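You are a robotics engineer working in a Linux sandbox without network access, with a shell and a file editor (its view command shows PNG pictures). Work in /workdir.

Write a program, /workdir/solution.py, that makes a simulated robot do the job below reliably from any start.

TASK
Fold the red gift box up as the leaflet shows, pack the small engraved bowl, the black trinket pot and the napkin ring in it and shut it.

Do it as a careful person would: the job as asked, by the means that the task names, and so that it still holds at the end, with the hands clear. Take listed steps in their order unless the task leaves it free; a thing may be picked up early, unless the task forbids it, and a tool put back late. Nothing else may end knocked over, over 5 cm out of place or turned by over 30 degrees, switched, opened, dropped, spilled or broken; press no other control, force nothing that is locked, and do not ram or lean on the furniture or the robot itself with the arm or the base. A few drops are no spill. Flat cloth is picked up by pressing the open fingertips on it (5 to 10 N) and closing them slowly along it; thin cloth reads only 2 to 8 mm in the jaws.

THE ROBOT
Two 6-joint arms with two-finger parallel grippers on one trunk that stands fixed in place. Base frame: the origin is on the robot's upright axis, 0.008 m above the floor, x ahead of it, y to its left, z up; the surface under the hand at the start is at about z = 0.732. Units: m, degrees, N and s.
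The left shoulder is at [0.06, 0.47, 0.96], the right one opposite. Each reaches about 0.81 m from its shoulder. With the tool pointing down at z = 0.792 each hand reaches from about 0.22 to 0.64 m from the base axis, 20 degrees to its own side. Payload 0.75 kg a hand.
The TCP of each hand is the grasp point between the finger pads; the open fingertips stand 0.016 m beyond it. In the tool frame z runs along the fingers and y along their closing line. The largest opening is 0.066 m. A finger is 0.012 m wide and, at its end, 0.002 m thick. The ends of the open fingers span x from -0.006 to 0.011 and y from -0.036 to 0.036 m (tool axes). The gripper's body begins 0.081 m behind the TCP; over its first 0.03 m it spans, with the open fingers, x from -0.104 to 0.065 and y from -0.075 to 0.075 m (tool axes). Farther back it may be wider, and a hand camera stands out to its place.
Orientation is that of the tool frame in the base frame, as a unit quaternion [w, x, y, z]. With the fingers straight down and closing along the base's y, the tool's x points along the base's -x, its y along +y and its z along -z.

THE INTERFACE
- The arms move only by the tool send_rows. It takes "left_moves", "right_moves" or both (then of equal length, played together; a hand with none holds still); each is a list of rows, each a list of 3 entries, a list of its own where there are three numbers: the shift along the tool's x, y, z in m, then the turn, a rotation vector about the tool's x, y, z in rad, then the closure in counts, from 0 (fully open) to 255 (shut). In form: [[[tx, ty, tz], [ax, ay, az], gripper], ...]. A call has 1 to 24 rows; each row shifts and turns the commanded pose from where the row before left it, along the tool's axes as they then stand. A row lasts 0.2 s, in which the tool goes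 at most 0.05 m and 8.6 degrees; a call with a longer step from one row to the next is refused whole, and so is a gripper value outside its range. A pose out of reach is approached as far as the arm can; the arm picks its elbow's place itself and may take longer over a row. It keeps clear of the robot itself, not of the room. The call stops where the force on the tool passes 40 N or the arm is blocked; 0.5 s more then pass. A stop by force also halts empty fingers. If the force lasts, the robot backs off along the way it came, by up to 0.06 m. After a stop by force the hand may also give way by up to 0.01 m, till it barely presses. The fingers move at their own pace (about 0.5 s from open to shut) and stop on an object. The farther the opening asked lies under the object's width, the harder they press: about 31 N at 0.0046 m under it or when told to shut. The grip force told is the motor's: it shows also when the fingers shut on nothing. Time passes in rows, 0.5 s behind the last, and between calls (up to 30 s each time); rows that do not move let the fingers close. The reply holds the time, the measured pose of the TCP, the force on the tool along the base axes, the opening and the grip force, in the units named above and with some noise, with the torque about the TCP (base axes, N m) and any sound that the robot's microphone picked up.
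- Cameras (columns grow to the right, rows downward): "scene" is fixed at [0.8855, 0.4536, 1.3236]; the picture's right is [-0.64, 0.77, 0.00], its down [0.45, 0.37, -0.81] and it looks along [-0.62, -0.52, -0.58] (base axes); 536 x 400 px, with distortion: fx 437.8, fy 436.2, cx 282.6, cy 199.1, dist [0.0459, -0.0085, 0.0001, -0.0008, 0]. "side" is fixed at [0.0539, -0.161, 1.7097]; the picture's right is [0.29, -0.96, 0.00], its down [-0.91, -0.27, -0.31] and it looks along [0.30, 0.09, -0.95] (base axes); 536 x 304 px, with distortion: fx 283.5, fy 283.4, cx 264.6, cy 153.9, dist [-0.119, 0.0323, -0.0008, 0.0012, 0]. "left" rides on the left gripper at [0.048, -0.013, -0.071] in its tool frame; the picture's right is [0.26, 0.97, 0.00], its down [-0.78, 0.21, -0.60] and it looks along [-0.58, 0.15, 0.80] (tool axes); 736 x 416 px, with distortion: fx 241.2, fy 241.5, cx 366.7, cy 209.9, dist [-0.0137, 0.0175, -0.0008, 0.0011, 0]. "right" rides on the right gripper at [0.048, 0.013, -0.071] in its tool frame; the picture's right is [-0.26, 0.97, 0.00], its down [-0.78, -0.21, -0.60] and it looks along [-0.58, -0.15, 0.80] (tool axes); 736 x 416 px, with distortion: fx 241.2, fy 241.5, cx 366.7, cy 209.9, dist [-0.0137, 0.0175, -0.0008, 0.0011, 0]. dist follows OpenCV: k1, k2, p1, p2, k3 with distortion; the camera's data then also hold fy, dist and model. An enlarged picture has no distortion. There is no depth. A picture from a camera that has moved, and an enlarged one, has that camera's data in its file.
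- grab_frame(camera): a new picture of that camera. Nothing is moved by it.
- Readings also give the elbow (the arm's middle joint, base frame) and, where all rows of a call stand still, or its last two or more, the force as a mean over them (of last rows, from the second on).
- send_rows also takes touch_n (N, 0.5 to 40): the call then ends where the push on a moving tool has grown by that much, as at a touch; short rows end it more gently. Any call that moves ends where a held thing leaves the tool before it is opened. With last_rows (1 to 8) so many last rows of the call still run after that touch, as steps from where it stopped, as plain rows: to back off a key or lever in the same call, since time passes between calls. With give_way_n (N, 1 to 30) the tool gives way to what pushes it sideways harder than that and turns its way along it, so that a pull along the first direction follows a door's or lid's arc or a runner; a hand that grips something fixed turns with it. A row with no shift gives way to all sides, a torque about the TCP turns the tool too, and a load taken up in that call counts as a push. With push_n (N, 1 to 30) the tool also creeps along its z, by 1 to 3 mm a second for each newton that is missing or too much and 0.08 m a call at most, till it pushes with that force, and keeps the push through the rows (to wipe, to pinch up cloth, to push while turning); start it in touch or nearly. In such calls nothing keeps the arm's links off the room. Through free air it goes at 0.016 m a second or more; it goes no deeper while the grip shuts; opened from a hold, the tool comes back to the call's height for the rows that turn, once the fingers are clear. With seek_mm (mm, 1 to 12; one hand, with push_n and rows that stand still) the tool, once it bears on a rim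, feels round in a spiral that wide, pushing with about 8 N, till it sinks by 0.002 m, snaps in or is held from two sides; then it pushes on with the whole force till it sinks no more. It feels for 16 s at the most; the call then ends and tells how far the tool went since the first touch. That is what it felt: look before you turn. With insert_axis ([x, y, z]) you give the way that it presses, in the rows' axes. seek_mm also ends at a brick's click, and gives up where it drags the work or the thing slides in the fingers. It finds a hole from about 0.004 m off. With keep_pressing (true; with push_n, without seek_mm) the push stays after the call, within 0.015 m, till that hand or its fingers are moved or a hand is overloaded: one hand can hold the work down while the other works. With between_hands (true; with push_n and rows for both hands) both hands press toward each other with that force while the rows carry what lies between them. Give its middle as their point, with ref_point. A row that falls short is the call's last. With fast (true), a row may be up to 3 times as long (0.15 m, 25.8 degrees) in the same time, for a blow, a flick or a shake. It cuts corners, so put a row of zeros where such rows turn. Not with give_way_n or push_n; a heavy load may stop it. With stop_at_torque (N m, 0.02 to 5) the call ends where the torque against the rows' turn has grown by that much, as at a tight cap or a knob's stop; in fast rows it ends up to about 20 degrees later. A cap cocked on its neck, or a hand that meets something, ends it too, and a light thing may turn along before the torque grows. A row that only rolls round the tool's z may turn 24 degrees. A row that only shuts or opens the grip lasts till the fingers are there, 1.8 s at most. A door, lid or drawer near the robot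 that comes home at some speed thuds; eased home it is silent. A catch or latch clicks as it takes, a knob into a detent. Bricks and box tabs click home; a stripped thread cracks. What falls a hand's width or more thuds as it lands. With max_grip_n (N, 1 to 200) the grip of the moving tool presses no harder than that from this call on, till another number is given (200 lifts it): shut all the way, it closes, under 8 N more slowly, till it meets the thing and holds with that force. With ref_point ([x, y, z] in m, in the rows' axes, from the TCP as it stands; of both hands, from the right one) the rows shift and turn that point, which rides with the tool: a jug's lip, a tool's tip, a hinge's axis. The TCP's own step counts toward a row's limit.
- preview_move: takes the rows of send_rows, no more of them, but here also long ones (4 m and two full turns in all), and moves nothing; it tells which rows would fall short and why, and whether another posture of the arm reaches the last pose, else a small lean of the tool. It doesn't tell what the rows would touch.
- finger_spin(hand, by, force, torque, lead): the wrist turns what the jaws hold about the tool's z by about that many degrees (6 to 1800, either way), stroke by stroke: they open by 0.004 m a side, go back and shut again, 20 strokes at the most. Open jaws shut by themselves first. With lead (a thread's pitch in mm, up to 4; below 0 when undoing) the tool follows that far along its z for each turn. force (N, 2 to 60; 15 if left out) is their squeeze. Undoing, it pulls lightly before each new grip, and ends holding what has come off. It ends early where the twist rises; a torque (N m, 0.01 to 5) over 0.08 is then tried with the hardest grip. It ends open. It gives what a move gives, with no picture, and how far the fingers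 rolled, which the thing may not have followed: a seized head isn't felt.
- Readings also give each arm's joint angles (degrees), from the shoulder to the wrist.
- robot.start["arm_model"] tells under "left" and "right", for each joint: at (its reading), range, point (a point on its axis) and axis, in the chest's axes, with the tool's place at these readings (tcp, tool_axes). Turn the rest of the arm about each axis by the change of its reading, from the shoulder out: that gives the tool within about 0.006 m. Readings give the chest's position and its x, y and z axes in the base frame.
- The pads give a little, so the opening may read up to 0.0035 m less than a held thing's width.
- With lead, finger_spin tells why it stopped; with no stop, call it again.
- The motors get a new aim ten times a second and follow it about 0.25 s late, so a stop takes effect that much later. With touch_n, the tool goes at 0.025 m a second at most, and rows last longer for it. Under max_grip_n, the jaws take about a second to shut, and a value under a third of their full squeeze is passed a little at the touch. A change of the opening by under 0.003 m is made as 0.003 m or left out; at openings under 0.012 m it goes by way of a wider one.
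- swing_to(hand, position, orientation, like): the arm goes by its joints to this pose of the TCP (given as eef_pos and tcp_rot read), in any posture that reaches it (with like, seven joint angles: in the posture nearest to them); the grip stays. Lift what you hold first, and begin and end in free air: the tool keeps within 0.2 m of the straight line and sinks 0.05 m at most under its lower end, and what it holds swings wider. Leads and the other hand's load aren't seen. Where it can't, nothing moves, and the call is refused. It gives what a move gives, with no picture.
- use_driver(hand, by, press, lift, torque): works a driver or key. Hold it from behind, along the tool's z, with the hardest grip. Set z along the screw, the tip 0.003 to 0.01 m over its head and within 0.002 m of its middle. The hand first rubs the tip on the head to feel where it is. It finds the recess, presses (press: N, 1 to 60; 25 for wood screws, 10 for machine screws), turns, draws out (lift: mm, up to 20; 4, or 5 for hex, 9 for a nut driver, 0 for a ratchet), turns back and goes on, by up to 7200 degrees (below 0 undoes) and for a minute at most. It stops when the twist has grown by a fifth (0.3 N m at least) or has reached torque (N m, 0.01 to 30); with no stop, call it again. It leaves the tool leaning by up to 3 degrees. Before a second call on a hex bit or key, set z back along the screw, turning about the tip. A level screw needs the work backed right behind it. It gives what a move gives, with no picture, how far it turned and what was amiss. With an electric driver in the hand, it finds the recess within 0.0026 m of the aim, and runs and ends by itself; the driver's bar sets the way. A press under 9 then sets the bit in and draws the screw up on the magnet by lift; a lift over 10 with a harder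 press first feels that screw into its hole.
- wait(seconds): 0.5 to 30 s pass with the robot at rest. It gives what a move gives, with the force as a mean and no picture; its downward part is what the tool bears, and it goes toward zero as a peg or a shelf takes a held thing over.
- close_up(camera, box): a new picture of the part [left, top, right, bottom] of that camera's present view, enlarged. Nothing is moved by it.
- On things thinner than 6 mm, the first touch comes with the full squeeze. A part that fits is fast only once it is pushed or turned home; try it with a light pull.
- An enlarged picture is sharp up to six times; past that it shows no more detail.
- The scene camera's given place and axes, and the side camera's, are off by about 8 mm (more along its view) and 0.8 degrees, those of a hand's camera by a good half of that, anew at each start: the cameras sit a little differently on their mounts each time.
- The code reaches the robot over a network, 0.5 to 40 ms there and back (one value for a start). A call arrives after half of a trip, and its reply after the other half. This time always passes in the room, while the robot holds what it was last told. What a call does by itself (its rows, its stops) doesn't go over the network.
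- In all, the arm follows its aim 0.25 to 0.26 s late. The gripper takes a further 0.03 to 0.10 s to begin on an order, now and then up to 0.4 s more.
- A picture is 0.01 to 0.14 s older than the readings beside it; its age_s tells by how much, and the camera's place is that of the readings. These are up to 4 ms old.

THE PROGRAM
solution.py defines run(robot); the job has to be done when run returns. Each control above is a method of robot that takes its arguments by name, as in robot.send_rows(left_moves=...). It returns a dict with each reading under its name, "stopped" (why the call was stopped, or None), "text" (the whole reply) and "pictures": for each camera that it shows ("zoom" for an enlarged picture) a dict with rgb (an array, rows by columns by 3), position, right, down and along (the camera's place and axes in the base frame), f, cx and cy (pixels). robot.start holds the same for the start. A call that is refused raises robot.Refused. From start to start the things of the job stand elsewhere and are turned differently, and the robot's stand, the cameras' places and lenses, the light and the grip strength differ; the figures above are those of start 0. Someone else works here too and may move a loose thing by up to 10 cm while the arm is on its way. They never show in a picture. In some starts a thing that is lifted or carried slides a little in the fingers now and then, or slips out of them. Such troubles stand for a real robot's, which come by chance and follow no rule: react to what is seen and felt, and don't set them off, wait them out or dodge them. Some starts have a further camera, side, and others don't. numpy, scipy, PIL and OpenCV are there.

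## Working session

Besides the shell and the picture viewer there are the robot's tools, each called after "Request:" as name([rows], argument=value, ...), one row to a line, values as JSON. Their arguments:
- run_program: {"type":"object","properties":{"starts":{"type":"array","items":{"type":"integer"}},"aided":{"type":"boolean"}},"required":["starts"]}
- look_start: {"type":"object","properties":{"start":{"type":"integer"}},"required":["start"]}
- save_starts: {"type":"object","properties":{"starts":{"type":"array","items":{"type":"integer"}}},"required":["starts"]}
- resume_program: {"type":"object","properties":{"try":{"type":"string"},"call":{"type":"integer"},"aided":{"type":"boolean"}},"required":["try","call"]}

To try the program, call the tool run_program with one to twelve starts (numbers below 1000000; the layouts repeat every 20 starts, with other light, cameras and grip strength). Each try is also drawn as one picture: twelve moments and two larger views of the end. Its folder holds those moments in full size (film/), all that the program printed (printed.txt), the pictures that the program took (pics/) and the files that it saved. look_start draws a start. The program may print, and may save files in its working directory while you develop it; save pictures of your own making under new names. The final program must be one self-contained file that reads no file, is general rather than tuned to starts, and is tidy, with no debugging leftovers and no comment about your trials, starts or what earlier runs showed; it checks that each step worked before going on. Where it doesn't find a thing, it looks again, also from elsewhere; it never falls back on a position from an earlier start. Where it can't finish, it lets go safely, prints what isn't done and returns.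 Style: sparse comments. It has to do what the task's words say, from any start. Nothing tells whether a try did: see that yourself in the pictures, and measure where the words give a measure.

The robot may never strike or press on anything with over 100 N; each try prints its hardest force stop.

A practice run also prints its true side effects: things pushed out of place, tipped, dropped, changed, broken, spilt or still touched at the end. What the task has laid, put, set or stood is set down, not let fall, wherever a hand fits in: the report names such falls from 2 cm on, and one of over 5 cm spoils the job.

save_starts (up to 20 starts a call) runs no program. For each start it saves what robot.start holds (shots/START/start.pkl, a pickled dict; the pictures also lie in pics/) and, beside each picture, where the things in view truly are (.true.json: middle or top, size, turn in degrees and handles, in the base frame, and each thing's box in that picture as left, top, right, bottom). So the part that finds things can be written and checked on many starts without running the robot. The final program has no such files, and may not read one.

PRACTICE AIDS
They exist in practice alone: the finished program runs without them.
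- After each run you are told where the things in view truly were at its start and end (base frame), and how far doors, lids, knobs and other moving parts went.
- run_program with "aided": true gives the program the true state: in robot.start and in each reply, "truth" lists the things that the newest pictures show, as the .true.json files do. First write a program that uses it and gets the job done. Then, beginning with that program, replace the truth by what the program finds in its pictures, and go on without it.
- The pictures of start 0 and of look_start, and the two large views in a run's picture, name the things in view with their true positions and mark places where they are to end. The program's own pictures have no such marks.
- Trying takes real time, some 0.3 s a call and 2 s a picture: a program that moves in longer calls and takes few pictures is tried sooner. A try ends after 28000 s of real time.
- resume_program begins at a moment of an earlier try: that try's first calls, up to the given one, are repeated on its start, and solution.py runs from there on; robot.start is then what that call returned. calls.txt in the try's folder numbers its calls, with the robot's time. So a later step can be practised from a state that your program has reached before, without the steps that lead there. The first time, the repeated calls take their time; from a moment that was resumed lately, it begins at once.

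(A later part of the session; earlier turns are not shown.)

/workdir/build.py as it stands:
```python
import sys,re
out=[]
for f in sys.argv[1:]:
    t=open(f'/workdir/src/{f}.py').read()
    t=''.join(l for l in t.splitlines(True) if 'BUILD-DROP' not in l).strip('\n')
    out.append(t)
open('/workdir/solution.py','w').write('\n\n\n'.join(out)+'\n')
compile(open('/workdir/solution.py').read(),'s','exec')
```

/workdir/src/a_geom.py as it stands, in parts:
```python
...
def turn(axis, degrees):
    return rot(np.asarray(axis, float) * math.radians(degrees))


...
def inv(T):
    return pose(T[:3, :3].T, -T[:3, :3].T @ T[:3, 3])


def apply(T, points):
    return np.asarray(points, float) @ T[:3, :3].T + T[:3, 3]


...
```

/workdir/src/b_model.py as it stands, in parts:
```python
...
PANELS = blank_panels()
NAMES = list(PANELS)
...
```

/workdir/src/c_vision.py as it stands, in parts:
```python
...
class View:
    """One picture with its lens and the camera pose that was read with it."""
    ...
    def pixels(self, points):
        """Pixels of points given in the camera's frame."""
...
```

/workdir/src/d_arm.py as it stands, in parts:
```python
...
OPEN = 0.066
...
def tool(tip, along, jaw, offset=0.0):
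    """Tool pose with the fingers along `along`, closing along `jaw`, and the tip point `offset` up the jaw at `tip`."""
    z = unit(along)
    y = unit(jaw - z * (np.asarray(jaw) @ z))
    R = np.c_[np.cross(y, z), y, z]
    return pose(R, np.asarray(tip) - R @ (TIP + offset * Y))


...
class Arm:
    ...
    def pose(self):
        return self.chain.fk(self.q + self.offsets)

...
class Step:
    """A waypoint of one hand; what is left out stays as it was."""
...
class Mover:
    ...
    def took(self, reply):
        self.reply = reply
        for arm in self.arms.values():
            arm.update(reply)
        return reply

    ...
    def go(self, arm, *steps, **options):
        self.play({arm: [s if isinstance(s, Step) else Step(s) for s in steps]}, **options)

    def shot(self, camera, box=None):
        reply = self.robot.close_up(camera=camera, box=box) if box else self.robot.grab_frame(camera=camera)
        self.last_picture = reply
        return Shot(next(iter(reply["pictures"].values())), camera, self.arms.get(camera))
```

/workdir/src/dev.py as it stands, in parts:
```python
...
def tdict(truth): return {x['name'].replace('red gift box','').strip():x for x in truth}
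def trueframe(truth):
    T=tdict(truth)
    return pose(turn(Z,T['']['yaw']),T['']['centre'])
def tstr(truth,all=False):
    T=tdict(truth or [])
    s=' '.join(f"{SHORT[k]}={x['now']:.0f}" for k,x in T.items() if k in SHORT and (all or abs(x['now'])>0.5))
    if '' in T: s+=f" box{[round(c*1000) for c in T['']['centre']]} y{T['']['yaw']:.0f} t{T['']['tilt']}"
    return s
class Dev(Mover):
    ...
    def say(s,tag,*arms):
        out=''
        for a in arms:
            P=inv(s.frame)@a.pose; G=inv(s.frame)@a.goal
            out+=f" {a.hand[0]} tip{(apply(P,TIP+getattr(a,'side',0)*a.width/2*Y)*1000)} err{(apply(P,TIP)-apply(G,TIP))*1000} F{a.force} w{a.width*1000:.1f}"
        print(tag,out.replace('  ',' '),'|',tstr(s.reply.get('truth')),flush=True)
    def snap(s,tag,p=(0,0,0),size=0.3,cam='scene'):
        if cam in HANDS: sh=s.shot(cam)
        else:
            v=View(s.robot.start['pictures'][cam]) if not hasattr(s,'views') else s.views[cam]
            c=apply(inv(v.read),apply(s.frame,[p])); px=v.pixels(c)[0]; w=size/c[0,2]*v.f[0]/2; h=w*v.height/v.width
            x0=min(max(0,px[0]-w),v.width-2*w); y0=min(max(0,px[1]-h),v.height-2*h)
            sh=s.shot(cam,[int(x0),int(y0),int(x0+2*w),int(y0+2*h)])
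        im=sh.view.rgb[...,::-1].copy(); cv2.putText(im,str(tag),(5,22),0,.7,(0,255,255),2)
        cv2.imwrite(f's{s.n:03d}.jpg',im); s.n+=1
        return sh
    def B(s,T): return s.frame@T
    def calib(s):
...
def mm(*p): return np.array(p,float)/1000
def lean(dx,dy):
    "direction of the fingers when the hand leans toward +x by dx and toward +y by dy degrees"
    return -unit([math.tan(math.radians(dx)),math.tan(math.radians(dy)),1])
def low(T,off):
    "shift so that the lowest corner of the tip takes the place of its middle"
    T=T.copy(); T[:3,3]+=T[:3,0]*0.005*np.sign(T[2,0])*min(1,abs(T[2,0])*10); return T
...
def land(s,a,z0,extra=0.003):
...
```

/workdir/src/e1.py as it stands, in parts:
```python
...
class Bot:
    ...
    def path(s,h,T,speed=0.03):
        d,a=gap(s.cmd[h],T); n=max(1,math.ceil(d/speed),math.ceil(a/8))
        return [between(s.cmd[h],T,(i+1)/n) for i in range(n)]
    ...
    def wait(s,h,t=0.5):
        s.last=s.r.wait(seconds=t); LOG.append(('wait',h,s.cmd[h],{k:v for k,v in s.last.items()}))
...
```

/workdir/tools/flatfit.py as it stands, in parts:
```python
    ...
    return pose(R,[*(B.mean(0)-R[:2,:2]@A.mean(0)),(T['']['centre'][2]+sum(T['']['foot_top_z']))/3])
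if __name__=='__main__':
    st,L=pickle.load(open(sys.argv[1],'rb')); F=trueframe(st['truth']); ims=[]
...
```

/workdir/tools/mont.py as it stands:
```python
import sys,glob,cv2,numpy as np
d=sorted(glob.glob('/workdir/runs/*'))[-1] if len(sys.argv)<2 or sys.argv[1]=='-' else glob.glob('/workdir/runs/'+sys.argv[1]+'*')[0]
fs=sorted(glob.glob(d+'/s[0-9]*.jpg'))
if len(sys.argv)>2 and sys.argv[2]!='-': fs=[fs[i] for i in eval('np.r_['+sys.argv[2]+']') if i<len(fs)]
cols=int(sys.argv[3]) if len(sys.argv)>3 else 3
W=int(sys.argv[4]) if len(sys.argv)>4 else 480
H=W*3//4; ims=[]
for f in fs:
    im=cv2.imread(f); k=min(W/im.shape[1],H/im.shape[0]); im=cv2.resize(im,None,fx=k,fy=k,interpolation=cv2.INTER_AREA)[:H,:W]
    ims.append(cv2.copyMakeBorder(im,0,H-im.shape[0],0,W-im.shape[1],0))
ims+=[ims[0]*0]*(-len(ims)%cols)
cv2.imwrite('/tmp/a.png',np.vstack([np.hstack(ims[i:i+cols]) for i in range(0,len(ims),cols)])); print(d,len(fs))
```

View /tmp/a.png

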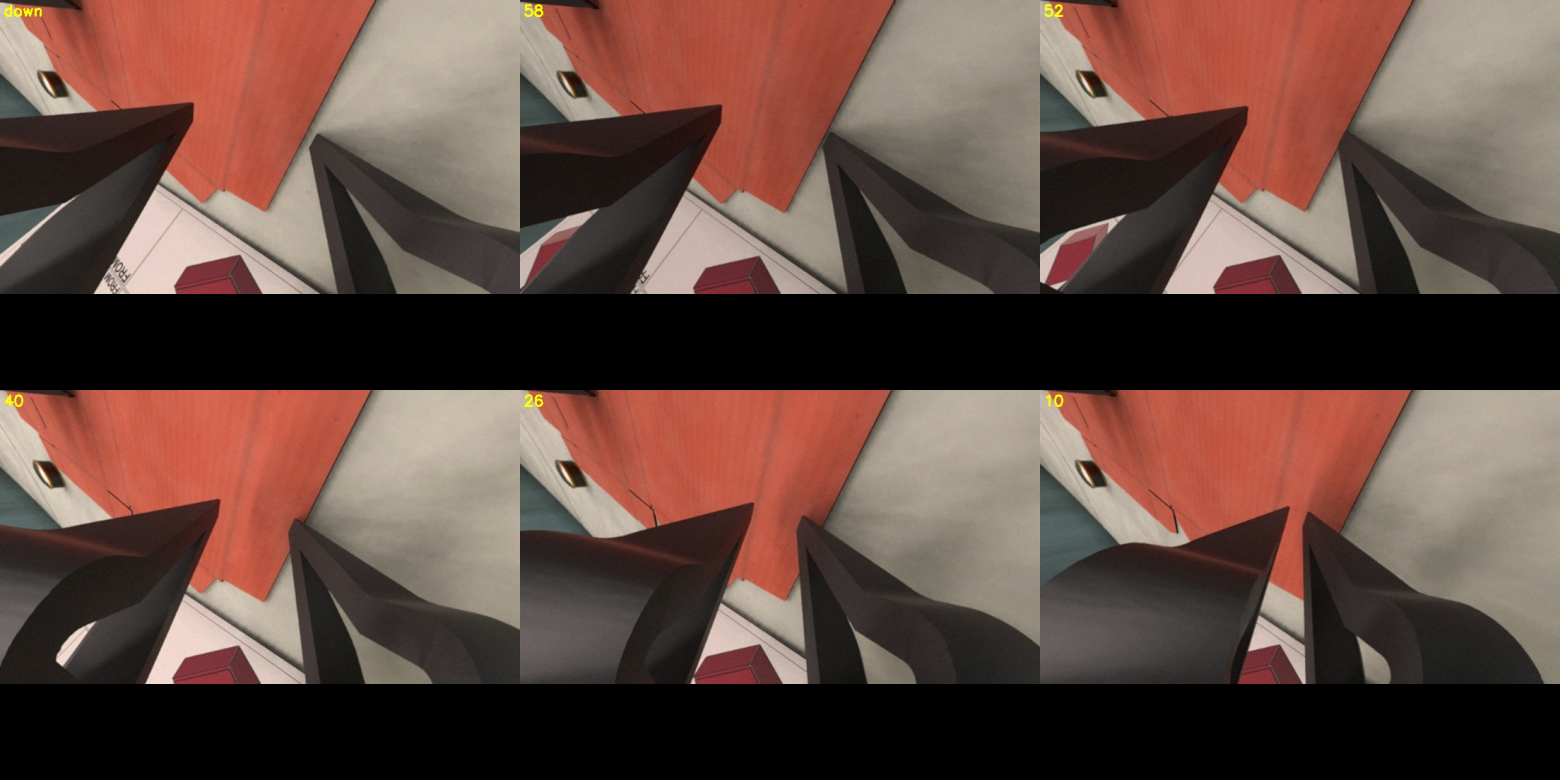

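```bash
cd /workdir && cat > src/x.py <<'E'
def run(robot):
    s=Dev(robot); s.calib(); L,R=s.left,s.right; L.side=1
    H=lambda z:s.B(low(tool(mm(0,70,z),lean(-10,-40),-X),0))
    s.go(R,Step(H(80),opening=0),H(10)); land(s,R,.0016,.006); s.say('hold',R)
    for x,tilt,extra in((0,20,.0045),(20,10,.003)):
        F=lambda y,z,w=OPEN:s.B(tool(mm(x,y,z),lean(0,tilt),Y,w/2))
        s.go(L,Step(F(352.5,60),opening=OPEN),F(352.5,10)); land(s,L,-.0008,extra); s.say('down',L)
        for w in (66,60,54,48,42,36,30,24,18):
            s.go(L,Step(opening=w/1000),Step()); s.say(w,L)
            px=View(robot.start['pictures']['left']).pixels(apply(inv(L.mount),[[.0025,w/2000,.016]]))[0]
            sh=s.shot('left',[int(px[0]-62),int(px[1]-35),int(px[0]+62),int(px[1]+35)]); im=sh.view.rgb[...,::-1].copy(); cv2.putText(im,str(w),(5,22),0,.7,(0,255,255),2); cv2.imwrite(f's{s.n:03d}.jpg',im); s.n+=1
        for i in range(4):
            s.go(L,Step(pose(None,mm(0,-2,2))@L.goal)); s.say('up',L)
        s.go(L,pose(None,mm(0,0,40))@L.goal)
E
python3 build.py a_geom b_model c_vision d_arm e_track dev x
```

```text
(no output)
```

Request:
run_program(starts=[12], aided=true)

```text
start 12: the program ran to its end; ended at 94 s after 94 calls; force stops 0; side effects: bx box back is still touched; bx box flap is still touched; picture: runs/019_start12/film.png
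truly, at the start (base frame, m): red gift box middle [0.377, -0.009, 0.747], turned 2.0 degrees; small engraved bowl middle [0.304, -0.256, 0.758], turned -94.0 degrees; red gift box inside top [0.377, -0.007, 0.749], turned 2.0 degrees; black trinket pot middle [0.556, -0.155, 0.758], turned 83.0 degrees; napkin ring middle [0.416, -0.265, 0.757], turned -2.0 degrees; red gift box inner wall middle [0.383, -0.181, 0.747], turned to -0.0 degrees (shut 90.0, open 0.0); red gift box back wall middle [0.373, 0.105, 0.747], turned to -0.0 degrees (shut 90.0, open 0.0); red gift box left side middle [0.254, -0.013, 0.747], turned to 0.0 degrees (shut 90.0, open 0.0); red gift box wall top middle [0.382, -0.152, 0.747], turned to -0.0 degrees (shut 90.0, open 0.0); red gift box left back ear middle [0.25, 0.1, 0.747], turned to 0.0 degrees (shut 90.0, open 0.0); red gift box front wall middle [0.381, -0.122, 0.747], turned to -0.0 degrees (shut 90.0, open 0.0); red gift box right side middle [0.5, -0.004, 0.747], turned to 0.0 degrees (shut 90.0, open 0.0); red gift box right back ear middle [0.496, 0.108, 0.747], turned to 0.0 degrees (shut 90.0, open 0.0); red gift box left front ear middle [0.258, -0.125, 0.747], turned to -0.0 degrees (shut 90.0, open 0.0); red gift box right front ear middle [0.504, -0.117, 0.747], turned to -0.0 degrees (shut 90.0, open 0.0); red gift box lid middle [0.369, 0.213, 0.747], turned to 0.0 degrees (shut 90.0, open 0.0)
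truly, at the end (base frame, m): red gift box middle [0.379, -0.023, 0.747], turned 1.0 degrees; small engraved bowl middle [0.304, -0.256, 0.758], turned -94.0 degrees; red gift box inside top [0.379, -0.022, 0.749], turned 1.0 degrees; black trinket pot middle [0.556, -0.155, 0.758], turned 83.0 degrees; napkin ring middle [0.416, -0.265, 0.757], turned -2.0 degrees; red gift box lid flap middle [0.372, 0.297, 0.791], turned to 0.7 degrees (shut 90.0, open 0.0); red gift box back wall middle [0.376, 0.09, 0.749], turned to 4.5 degrees (shut 90.0, open 0.0); red gift box left back ear middle [0.253, 0.087, 0.747], turned to 0.1 degrees (shut 90.0, open 0.0); red gift box lid middle [0.374, 0.196, 0.769], turned to 7.7 degrees (shut 90.0, open 0.0); red gift box right back ear middle [0.499, 0.092, 0.747], turned to 0.1 degrees (shut 90.0, open 0.0); red gift box left side middle [0.256, -0.026, 0.747], turned to 0.0 degrees (shut 90.0, open 0.0); red gift box right side middle [0.502, -0.021, 0.747], turned to 0.0 degrees (shut 90.0, open 0.0); red gift box right lid wing middle [0.487, 0.201, 0.769], turned to 0.0 degrees (shut 90.0, open 0.0); red gift box left lid wing middle [0.262, 0.197, 0.769], turned to 0.0 degrees (shut 90.0, open 0.0); red gift box front wall middle [0.381, -0.137, 0.747], turned to 0.0 degrees (shut 90.0, open 0.0); leaflet middle [0.618, 0.286, 0.878], turned -70.0 degrees
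truly, parts that move: red gift box inner wall turns from 90 (shut) to 0 (open) degrees: -0 at the start, -0 to -0 on the way, -0 at the end; red gift box back wall turns from 90 (shut) to 0 (open) degrees: -0 at the start, -0 to 5.1 on the way, 4.5 at the end; red gift box left side turns from 90 (shut) to 0 (open) degrees: 0 at the start, 0 to 0 on the way, 0 at the end; red gift box wall top turns from 90 (shut) to 0 (open) degrees: -0 at the start, -0 to -0 on the way, -0 at the end; red gift box left back ear turns from 90 (shut) to 0 (open) degrees: 0 at the start, 0 to 0.1 on the way, 0.1 at the end; red gift box front wall turns from 90 (shut) to 0 (open) degrees: -0 at the start, -0 to -0 on the way, 0 at the end; red gift box right side turns from 90 (shut) to 0 (open) degrees: 0 at the start, 0 to 0 on the way, 0 at the end; red gift box right back ear turns from 90 (shut) to 0 (open) degrees: 0 at the start, 0 to 0.1 on the way, 0.1 at the end
 349.4  0.5] err[-2.4 2.5 2.4] F[-5.5 4.9 13.6] w54.2 |  box[378, -8, 747] y2 t0
48  l tip[ -2.6 347.3  0.4] err[-2.3 3.1 1.3] F[-4.6 6.2 15.8] w48.4 |  box[378, -8, 747] y2 t0
42  l tip[ -1.8 345.9  0.4] err[-1.5 4.7 0.2] F[-3.7 6.6 11.2] w42.0 |  box[378, -9, 747] y2 t0
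36  l tip[ -1.3 344.6  0.5] err[-1.2 5.8 -0.6] F[-3.  7.4 7.9] w36.7 |  box[378, -10, 747] y2 t0
30  l tip[ -1.6 342.9  0.7] err[-1.4 7.2 -1.7] F[-1.5 5.6 3.6] w30.2 |  box[378, -12, 747] y2 t0
24  l tip[ -1.7 340.7  1.1] err[-1.6 7.5 -2.1] F[-1.5 6.1 2.8] w25.0 |  box[379, -14, 747] y2 t0
18  l tip[ -1.6 337.8  2. ] err[-1.5 7.5 -2.3] F[-0.1 6.6 2.6] w18.7 |  box[379, -17, 747] y2 t0
up  l tip[ -1.7 336.3  3.3] err[-1.5 7.8 -3. ] F[-1.1 7.1 -4.8] w19.0 | L=1 box[379, -18, 747] y2 t0
up  l tip[ 0. 332.  7.7] err[ 0.2 5.7 -0.5] F[ 0.9 5.3 -3.6] w18.7 | L=1 box[379, -23, 747] y2 t0
up  l tip[ 1.4 330.9  9.8] err[ 1.6 6.5 -0.4] F[ 1.6 7.8 -4.3] w19.0 | L=2 box[379, -23, 747] y1 t0
up  l tip[ 1.3 330.6 10.9] err[ 1.6 8. -1.2] F[-0.2 10.2 -2.7] w19.3 | L=2 box[379, -24, 747] y2 t0
land [9.3 1.4 0.2 0.1 0.1] [-7.   4.  15.7]
down  l tip[ 17.2 352.5  0.2] err[-2.7 0.1 2.7] F[-7.  4. 15.7] w65.8 | K=1 box[379, -23, 747] y2 t0
66  l tip[ 17.2 352.5  0.1] err[-2.7 0.1 2.6] F[-5.6 1.8 17. ] w65.8 | K=1 box[379, -23, 747] y2 t0
60  l tip[ 17.2 351.2  0.1] err[-2.5 1.6 2.3] F[-8.6 6. 18.4] w60.2 | K=1 box[379, -23, 747] y2 t0
54  l tip[ 17.2 350.4  0. ] err[-2.5 3.3 1.5] F[-6.3 6.3 16.5] w55.0 | K=1 box[379, -23, 747] y2 t0
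48  l tip[ 17.7 348.4  0. ] err[-2.  4.3 1. ] F[-6.2 8.2 15.9] w49.0 | K=1 box[379, -23, 747] y2 t0
42  l tip[ 17.6 345.8  0. ] err[-2.1 4.6 0.5] F[-5.7 8.3 12.7] w43.0 | K=1 box[379, -23, 747] y2 t0
36  l tip[ 17.2 343.  0.3] err[-2.6 4.8 0.2] F[-3.8 8.4 11.5] w37.0 | K=1 box[379, -23, 747] y2 t0
30  l tip[ 17.1 340.  0.3] err[-2.8 4.9 -0.3] F[-5.2 6.  8.5] w30.5 | K=1 box[379, -23, 747] y2 t0
24  l tip[ 17. 337.3  0.2] err[-2.9 4.9 -0.8] F[-3.3 4.9 9.4] w25.1 | K=1 box[379, -23, 747] y2 t0
18  l tip[ 17.7 331.7  0.3] err[-2.3 2.6 -1.3] F[-0.8 2.1 3.4] w18.4 |  box[379, -23, 747] y2 t0
up  l tip[ 18.3 331.5  3.5] err[-1.6 4.3 -0.1] F[-1.3 4.2 -4.3] w18.6 | L=1 box[379, -23, 747] y1 t0
up  l tip[ 19.3 331.  4.8] err[-0.5 5.6 -0.8] F[-1.4 5.2 -4.7] w19.0 | L=1 box[379, -23, 747] y1 t0
up  l tip[ 19.5 331.  6.5] err[-0.2 7.6 -1.1] F[ 0.3 8.8 -5.1] w19.1 | L=2 box[379, -23, 747] y1 t0
up  l tip[ 19.7 330.8  8.3] err[ 0.  9.3 -1.4] F[-1.4 8.2 -4.7] w19.3 | L=2 box[379, -23, 747] y1 t0
```

```bash
cd /workdir && python3 tools/mont.py - 0,1,2,3,4,6,9,11,13,14,15,17 4 390
```

```text
/workdir/runs/019_start12 12
```

View /tmp/a.png

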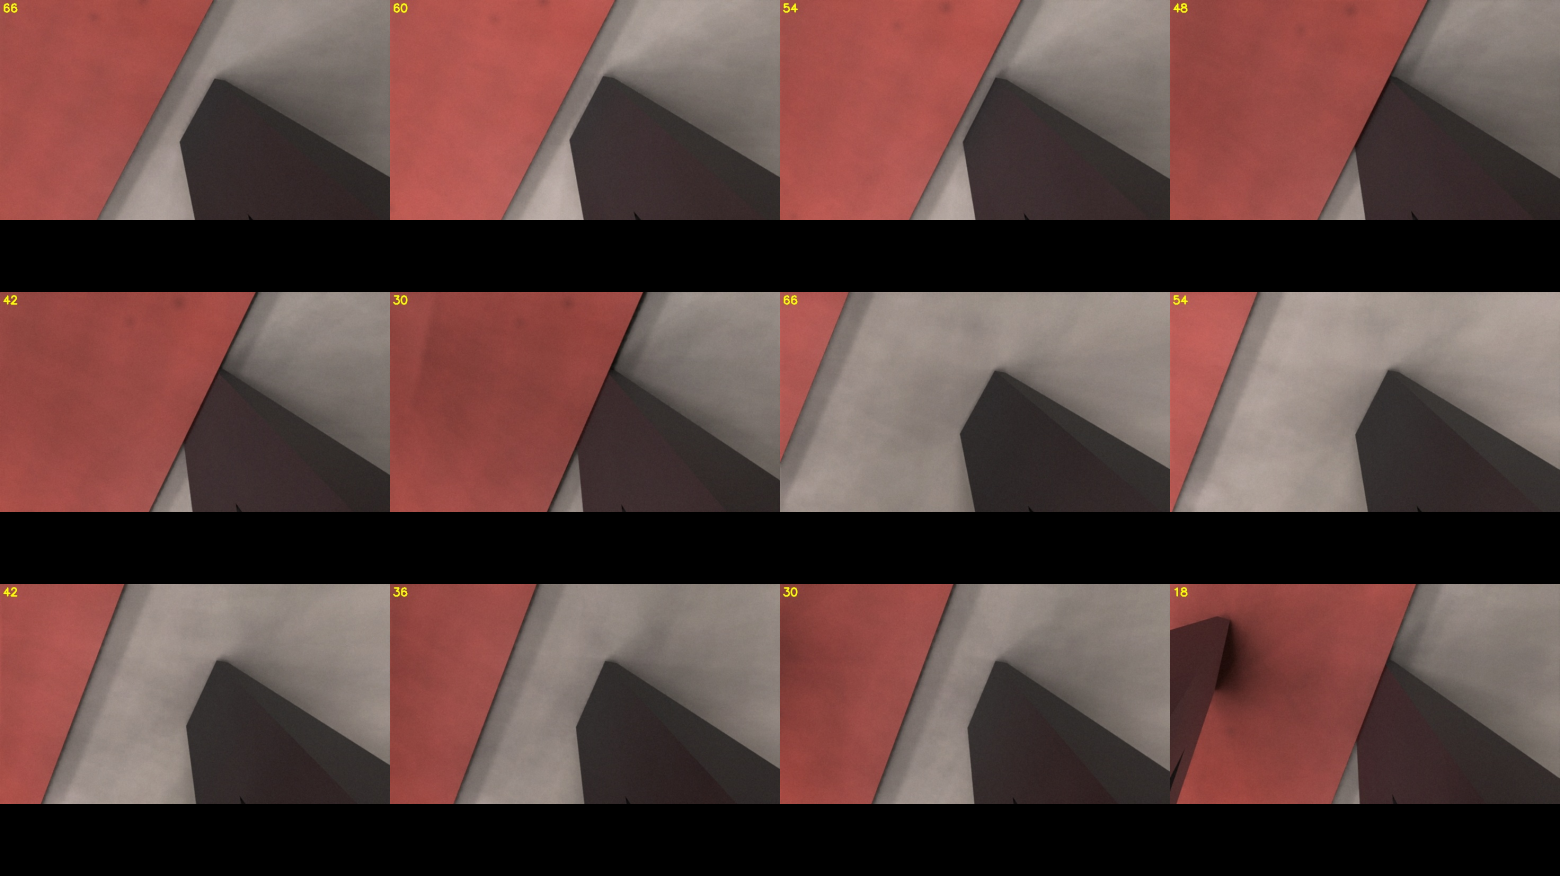

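```bash
cd /workdir && cat >> src/dev.py <<'E'
def retrue(s):
    "follow the box by the truth"
    if not hasattr(s,'gauge'): s.gauge=inv(trueframe(s.robot.start['truth']))@s.frame
    if '' in tdict(s.reply['truth']): s.frame=trueframe(s.reply['truth'])@s.gauge
E
cat > src/x.py <<'E'
def run(robot):
    s=Dev(robot); s.calib(); L,R=s.left,s.right; R.side=-1; retrue(s)
    H=lambda z:s.B(low(tool(mm(-10,55,z),lean(-5,35),X),0))
    s.go(L,Step(H(80),opening=0),H(10)); land(s,L,.0016,.0015); s.go(L,Step(force=[0,0,-12]),Step()); s.say('hold',L); retrue(s)
    def F(r,th,dz=0,w=OPEN,tilt=10):
        p=mm(96.5+r*math.cos(math.radians(th)),-30,r*math.sin(math.radians(th))-1.+dz)
        return s.B(low(tool(p,lean(tilt,-42),-X,-w/2),0))
    s.go(R,F(58,0,80),F(58,0,10)); land(s,R,-.0012); s.say('down',R)
    w=.040
    s.go(R,Step(opening=w),Step()); s.say('close',R)
    for r,th in ((45,0),(44,2),(43,5),(43,10),(44,20),(45,35),(45,50)):
        s.go(R,Step(F(r,th,w=w),speed=.003),Step()); s.say(th,R)
        if th in(10,35): s.snap(th,(.13,-.02,.02),.15); s.snap(th,cam='right')
    for top in (70,90,110,130,150,170):
        s.go(R,*[Step(F(42,th,w=w),speed=.008) for th in range(60,top+1,10)],Step()); s.say(f'top{top}',R)
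        if top in(90,150): s.snap(top,(.1,-.02,.02),.2)
        s.go(R,*[Step(F(42,th,w=w),speed=.008) for th in range(top,50,-10)],Step(F(60,25,w=w),speed=.008)); s.say('back',R)
    s.took(robot.wait(seconds=30)); s.say('wait',R)
    s.go(R,F(60,25,60)); s.go(L,Step(H(80),force=[0,0,0]))
E
python3 build.py a_geom b_model c_vision d_arm e_track dev x
```

```text
(no output)
```

Request:
run_program(starts=[12], aided=true)

```text
start 12: the program ran to its end; ended at 139 s after 71 calls; force stops 0; side effects: none; picture: runs/020_start12/film.png
truly, at the start (base frame, m): red gift box middle [0.377, -0.009, 0.747], turned 2.0 degrees; small engraved bowl middle [0.304, -0.256, 0.758], turned -94.0 degrees; red gift box inside top [0.377, -0.007, 0.749], turned 2.0 degrees; black trinket pot middle [0.556, -0.155, 0.758], turned 83.0 degrees; napkin ring middle [0.416, -0.265, 0.757], turned -2.0 degrees; red gift box inner wall middle [0.383, -0.181, 0.747], turned to -0.0 degrees (shut 90.0, open 0.0); red gift box back wall middle [0.373, 0.105, 0.747], turned to -0.0 degrees (shut 90.0, open 0.0); red gift box left side middle [0.254, -0.013, 0.747], turned to 0.0 degrees (shut 90.0, open 0.0); red gift box wall top middle [0.382, -0.152, 0.747], turned to -0.0 degrees (shut 90.0, open 0.0); red gift box left back ear middle [0.25, 0.1, 0.747], turned to 0.0 degrees (shut 90.0, open 0.0); red gift box front wall middle [0.381, -0.122, 0.747], turned to -0.0 degrees (shut 90.0, open 0.0); red gift box right side middle [0.5, -0.004, 0.747], turned to 0.0 degrees (shut 90.0, open 0.0); red gift box right back ear middle [0.496, 0.108, 0.747], turned to 0.0 degrees (shut 90.0, open 0.0); red gift box left front ear middle [0.258, -0.125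, 0.747], turned to -0.0 degrees (shut 90.0, open 0.0); red gift box right front ear middle [0.504, -0.117, 0.747], turned to -0.0 degrees (shut 90.0, open 0.0); red gift box lid middle [0.369, 0.213, 0.747], turned to 0.0 degrees (shut 90.0, open 0.0)
truly, at the end (base frame, m): red gift box middle [0.374, -0.007, 0.747], turned 2.0 degrees; small engraved bowl middle [0.304, -0.256, 0.758], turned -94.0 degrees; red gift box inside top [0.374, -0.005, 0.749], turned 2.0 degrees; black trinket pot middle [0.556, -0.155, 0.758], turned 83.0 degrees; napkin ring middle [0.416, -0.265, 0.757], turned -2.0 degrees; red gift box right side middle [0.497, -0.003, 0.747], turned to 0.0 degrees (shut 90.0, open 0.0); red gift box back wall middle [0.371, 0.107, 0.747], turned to 0.0 degrees (shut 90.0, open 0.0); red gift box right front ear middle [0.5, -0.116, 0.747], turned to 0.0 degrees (shut 90.0, open 0.0); red gift box left side middle [0.251, -0.01, 0.747], turned to 0.0 degrees (shut 90.0, open 0.0); red gift box left back ear middle [0.248, 0.102, 0.747], turned to 0.0 degrees (shut 90.0, open 0.0); red gift box right back ear middle [0.494, 0.109, 0.747], turned to 0.0 degrees (shut 90.0, open 0.0); red gift box front wall middle [0.377, -0.12, 0.747], turned to 0.0 degrees (shut 90.0, open 0.0); red gift box wall top middle [0.378, -0.15, 0.747], turned to -0.0 degrees (shut 90.0, open 0.0); red gift box lid middle [0.368, 0.215, 0.747], turned to -0.0 degrees (shut 90.0, open 0.0); red gift box inner wall middle [0.379, -0.179, 0.747], turned to -0.0 degrees (shut 90.0, open 0.0); red gift box left lid wing middle [0.255, 0.215, 0.747], turned to 0.0 degrees (shut 90.0, open 0.0)
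truly, parts that move: red gift box inner wall turns from 90 (shut) to 0 (open) degrees: -0 at the start, -0 to -0 on the way, -0 at the end; red gift box back wall turns from 90 (shut) to 0 (open) degrees: -0 at the start, -0 to -0 on the way, 0 at the end; red gift box left side turns from 90 (shut) to 0 (open) degrees: 0 at the start, 0 to 0 on the way, 0 at the end; red gift box wall top turns from 90 (shut) to 0 (open) degrees: -0 at the start, -0 to -0 on the way, -0 at the end; red gift box left back ear turns from 90 (shut) to 0 (open) degrees: 0 at the start, 0 to 0 on the way, 0 at the end; red gift box front wall turns from 90 (shut) to 0 (open) degrees: -0 at the start, -0 to -0 on the way, 0 at the end; red gift box right side turns from 90 (shut) to 0 (open) degrees: 0 at the start, 0 to 0.1 on the way, 0 at the end; red gift box right back ear turns from 90 (shut) to 0 (open) degrees: 0 at the start, 0 to 0 on the way, 0 at the end
ray([ 1.4, -2.3,  6.4]), array([ 1.8, -2.2,  6.5])), (array([-3.6,  0.1,  2.7]), array([-3.2, -0.2,  2.8]))]
land [11.5  3.4  2.9  2.7] [-3.7  5.6  6.8]
hold  l tip[-8.7 49.6 5. ] err[ 1.3 -1.4 3. ] F[ 1.6 -0.2 20. ] w0.0 |  box[378, -10, 747] y2 t0
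land [ 9.9  0.8 -0.  -0.4 -1.6 -1.5 -1.6] [-10.2  -7.9   7. ]
down  r tip[157.4 -27.2  1.8] err[ 3.1 -0.7 5.7] F[-10.2 -7.9  7. ] w65.5 |  box[378, -10, 747] y2 t0
close  r tip[148.7 -29.8  1.8] err[ 6.7 -2.2 4.5] F[-7.6 -4.9 3.5] w40.6 |  box[377, -10, 747] y2 t0
0  r tip[145.1 -27.  5. ] err[ 3.3 -0.6 2.5] F[ 4.2 1.6 -4.3] w40.6 |  box[377, -10, 747] y2 t0
2  r tip[141.3 -26.9  4.9] err[ 0.5 -0.6 1.1] F[10.2 6.1 -4.4] w40.6 |  box[377, -10, 747] y2 t0
5  r tip[140.9 -27.2  5.9] err[ 1.3 -0.9 -0.2] F[10.1 6.6 -4.2] w40.6 |  box[377, -10, 747] y2 t0
10  r tip[139.3 -27.3 10.2] err[ 0.1 -1.  0.4] F[ 9.2 5.3 -5.5] w40.6 |  box[377, -10, 747] y2 t0
20  r tip[137.4 -28.  17.5] err[-0.7 -1.6 0.2] F[ 4.7 2.7 -4.1] w40.6 |  box[377, -10, 747] y2 t0
35  r tip[135.3 -27.3 28.9] err[ 1.6 -1.  0.8] F[ 9.7 6.8 -4.9] w40.6 |  box[377, -10, 747] y2 t0
50  r tip[126.4 -26.8 37.6] err[ 0.6 -0.5 0.9] F[ 9.8 5.9 -3.5] w40.6 |  box[377, -10, 747] y2 t0
top70  r tip[111.4 -27.3 43. ] err[ 0.2 -1.  1.2] F[ 8.7 6. -4. ] w40.6 |  box[377, -10, 747] y2 t0
back  r tip[151.4 -28.3 29.2] err[ 0.2 -2.1 1.5] F[-9.3 -5.3 1.5] w40.6 |  box[377, -10, 747] y2 t0
top90  r tip[ 97. -27.5 45.5] err[ 0.2 -1.2 1.1] F[ 7.7 4.8 -2.9] w40.6 |  box[377, -10, 747] y2 t0
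back  r tip[150.9 -27.7 29.4] err[-0.3 -1.4 1.8] F[-9.9 -6.  1.2] w40.6 |  box[377, -10, 747] y2 t0
top110  r tip[ 83.3 -27.6 42.4] err[ 0.9 -1.2 0.6] F[ 8.  5.6 -3.3] w40.6 |  box[377, -10, 747] y2 t0
back  r tip[151. -27.7 28.8] err[-0.2 -1.5 1.1] F[-10.1 -5.6  1.9] w40.6 |  box[377, -10, 747] y2 t0
top130  r tip[ 69.5 -27.  34.4] err[-0.3 -0.8 -0.1] F[ 8.  4.2 -3.4] w40.6 |  box[377, -10, 747] y2 t0
back  r tip[150. -26.5 28.6] err[-1.2 -0.3 1. ] F[-8.7 -7.  2.1] w40.6 |  box[377, -10, 747] y2 t0
top150  r tip[ 59.6 -27.6 24.3] err[-0.9 -1.4 1. ] F[0.7 0.5 1. ] w40.6 |  box[377, -10, 747] y2 t0
back  r tip[150.8 -26.6 29. ] err[-0.4 -0.3 1.3] F[-9.4 -5.1 2.8] w40.6 |  box[377, -10, 747] y2 t0
top170  r tip[ 56.7 -25.8 12.4] err[1.3 0.5 2.8] F[1.3 1.3 2.1] w40.6 |  box[377, -10, 747] y2 t0
back  r tip[150.2 -27.3 29.1] err[-1. -1.  1.5] F[-9.1 -6.  1.9] w40.6 |  box[377, -10, 747] y2 t0
wait  r tip[150.8 -27.7 27.9] err[-0.4 -1.3 0.2] F[-9.6 -5.  1.8] w40.6 |  box[377, -10, 747] y2 t0
```

```bash
cd /workdir && cat > tools/lay.py <<'E'
import sys,json,glob; sys.path.insert(0,'/workdir/src')
from dev import *
def layout(n):
    d={}
    for f in sorted(glob.glob(f'/workdir/shots/{n}/pics/*.true.json')):
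        for t in json.load(open(f))['things']: d.setdefault(t['name'],t)
    return d
if __name__=='__main__':
  ims=[]
  for n in range(20):
    d=layout(n); b=d['red gift box']; F=pose(turn(Z,b['yaw']),b['centre']); l=d.get('leaflet')
    im=np.full((300,390,3),255,'uint8'); px=lambda p:(int(195-p[1]*290),int(290-(p[0])*290))
    for k in NAMES: cv2.polylines(im,[np.array([px(p) for p in apply(F,np.c_[PANELS[k][3],np.zeros(len(PANELS[k][3]))])])],True,(0,0,220),1,16)
    for k in('small engraved bowl','black trinket pot','napkin ring'):
        if k in d: cv2.circle(im,px(d[k]['centre']),int(d[k]['size'][0]*145),(0,140,200),-1)
    if l:
        T=pose(turn(Z,l['yaw']),l['centre']); a,c=l['size'][0]/2,l['size'][1]/2
        cv2.polylines(im,[np.array([px(p) for p in apply(T,[[a,c,0],[a,-c,0],[-a,-c,0],[-a,c,0]])])],True,(200,0,0),1,16)
    cv2.line(im,px((.165,.7)),px((.165,-.7)),(0,0,0))
    for sg in(1,-1): cv2.circle(im,px((.06,.47*sg)),int(.57*290),(0,160,0))
    cv2.putText(im,str(n),(5,20),0,.7,0,2); ims.append(im)
    print(n,b['centre'],b['yaw'],l and (l['centre'],l['yaw'],l['size']))
  cv2.imwrite('/tmp/a.png',np.vstack([np.hstack(ims[i:i+4]) for i in range(0,20,4)]))
E
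python3 tools/lay.py
```

```text
0 [0.295, 0.002, 0.733] -30.0 None
1 [0.401, 0.247, 0.734] -5.0 ([0.744, 0.246, 0.865], -101.0, [0.42, 0.193, 0.265])
2 [0.28, 0.073, 0.733] 25.0 None
3 [0.365, 0.044, 0.741] 23.0 None
4 [0.415, 0.158, 0.745] 16.0 None
5 [0.385, 0.131, 0.737] 20.0 None
6 [0.381, 0.123, 0.739] -1.0 None
7 [0.428, 0.134, 0.751] 0.0 None
8 [0.409, 0.106, 0.747] 15.0 None
9 [0.425, 0.116, 0.738] -10.0 None
10 [0.343, 0.128, 0.745] 20.0 None
11 [0.422, 0.003, 0.742] -14.0 None
12 [0.377, -0.009, 0.747] 2.0 None
13 [0.368, 0.084, 0.75] -2.0 None
14 [0.437, 0.097, 0.745] -1.0 None
15 [0.373, -0.013, 0.748] -10.0 None
16 [0.346, 0.193, 0.745] -2.0 None
17 [0.443, 0.056, 0.749] 3.0 None
18 [0.325, 0.139, 0.738] 7.0 None
19 [0.258, 0.208, 0.735] 4.0 ([0.646, 0.222, 0.866], -87.0, [0.42, 0.193, 0.265])
```

View /tmp/a.png

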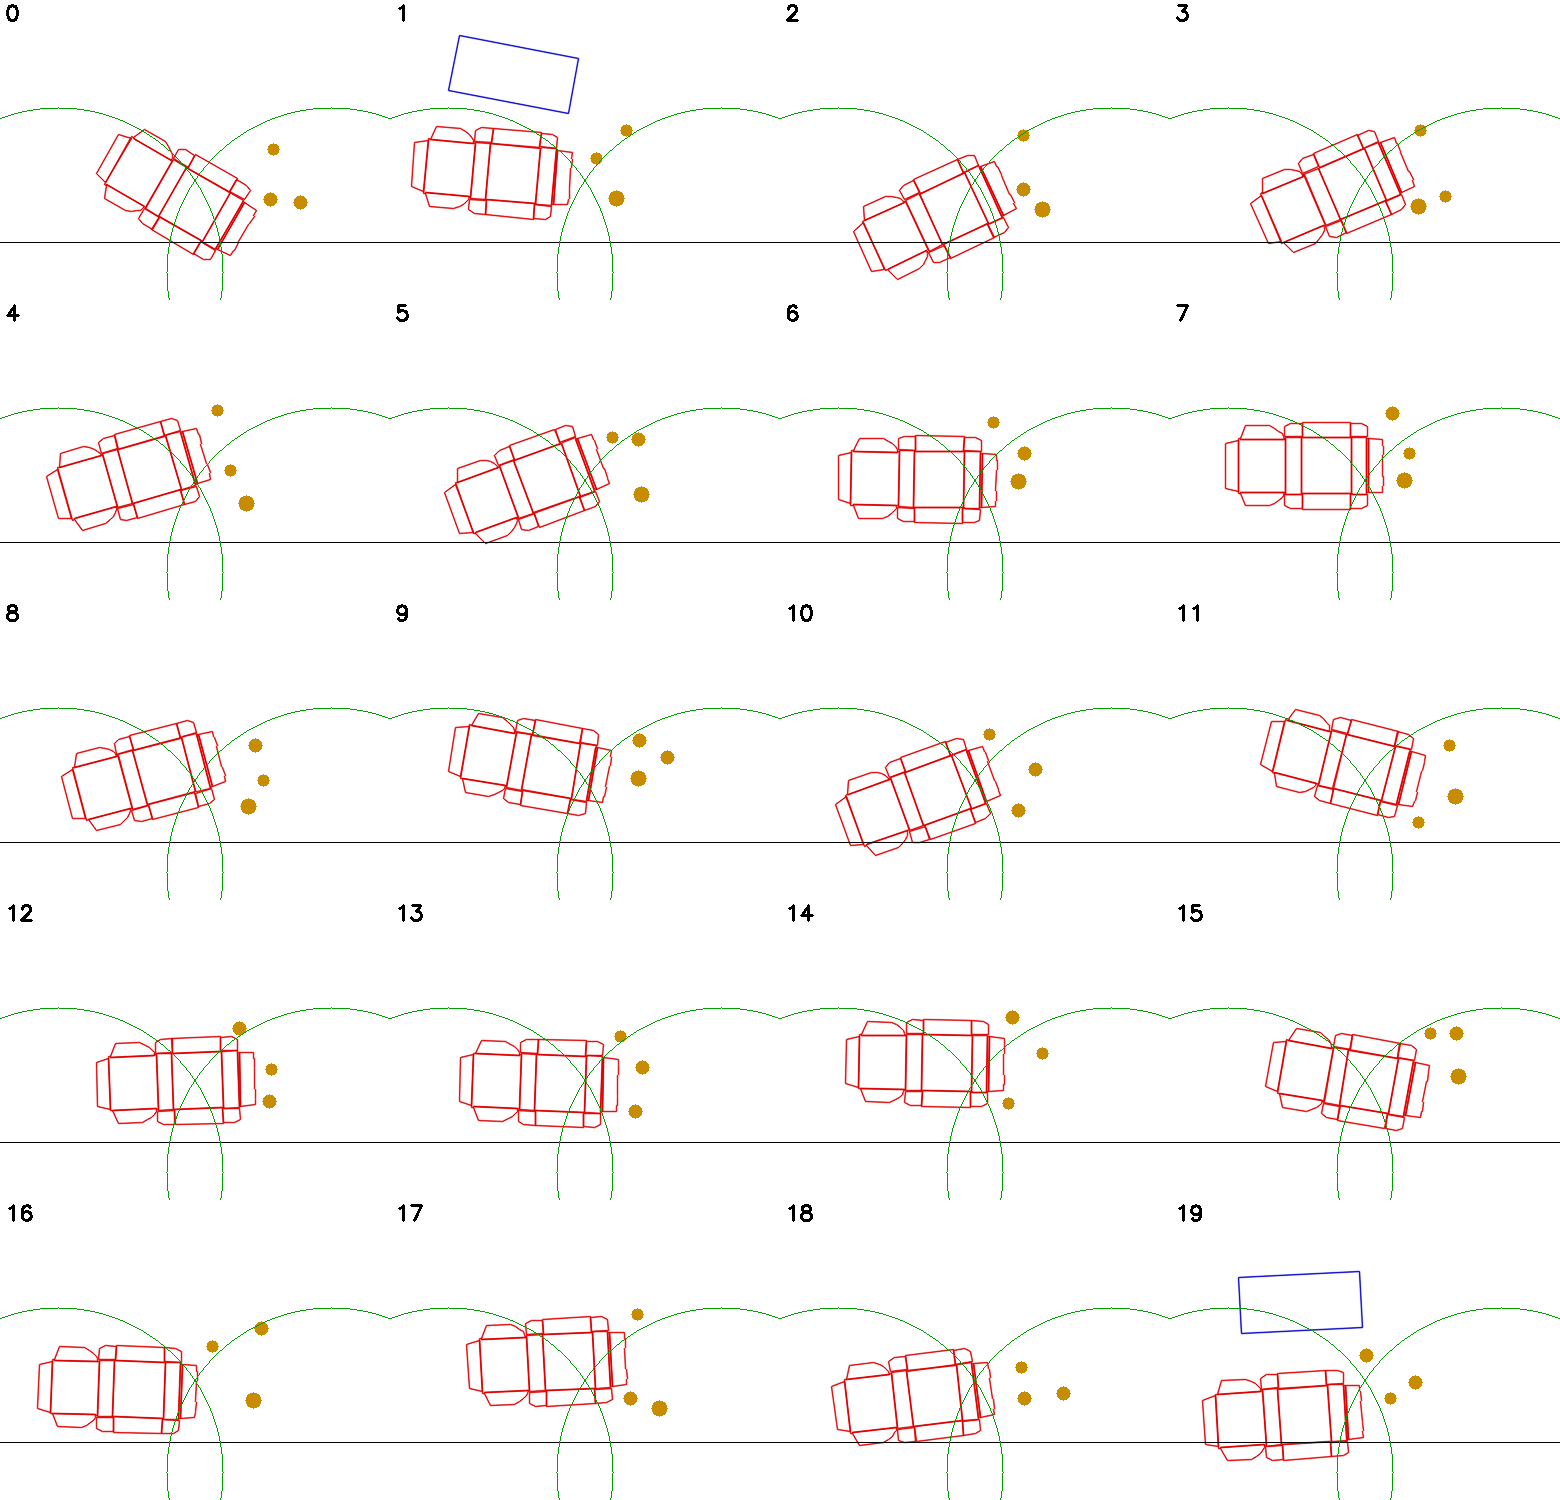

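```bash
cd /workdir && cat > src/x.py <<'E'
def run(robot):
    s=Dev(robot); s.calib(); L,R=s.left,s.right; L.side=1; retrue(s)
    H=lambda z:s.B(low(tool(mm(0,-55,z),lean(-15,-35),-X),0))
    s.go(R,Step(H(80),opening=0),H(10)); land(s,R,.0016,.0015); s.go(R,Step(force=[0,0,-12]),Step()); s.say('hold',R); retrue(s)
    for ly,tilt in((35,10),(20,10),(0,10)):
        def F(r,th,dz=0,w=OPEN):
            p=mm(96.5+r*math.cos(math.radians(th)),50,r*math.sin(math.radians(th))-1.+dz)
            return s.B(low(tool(p,lean(tilt,ly),X,w/2),0))
        retrue(s)
        try: s.go(L,Step(F(58,0,40),opening=OPEN),F(58,0,10)); land(s,L,-.0012)
        except Failed as e: print(e); break
        w=.040
        s.go(L,Step(opening=w),Step()); s.say('close',L)
        for i in range(4):
            s.go(L,Step(pose(None,mm(-1.5,0,2))@L.goal)); s.say('up',L)
        if ly: s.go(L,Step(pose(None,mm(25,0,0))@L.goal)); s.say('off',L)
    for r,th in ((43,20),(45,35),(45,50)):
        s.go(L,Step(F(r,th,w=w),speed=.003),Step()); s.say(th,L)
    for top in (70,90,110,130,150,170):
        s.go(L,*[Step(F(42,th,w=w),speed=.008) for th in range(60,top+1,10)],Step()); print(top,tstr(s.reply['truth']))
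        s.go(L,*[Step(F(42,th,w=w),speed=.008) for th in range(top,50,-10)],Step(F(60,25,w=w),speed=.008)); print('back',tstr(s.reply['truth']))
    s.took(robot.wait(seconds=30)); s.say('wait',L)
E
python3 build.py a_geom b_model c_vision d_arm e_track dev x
```

```text
(no output)
```

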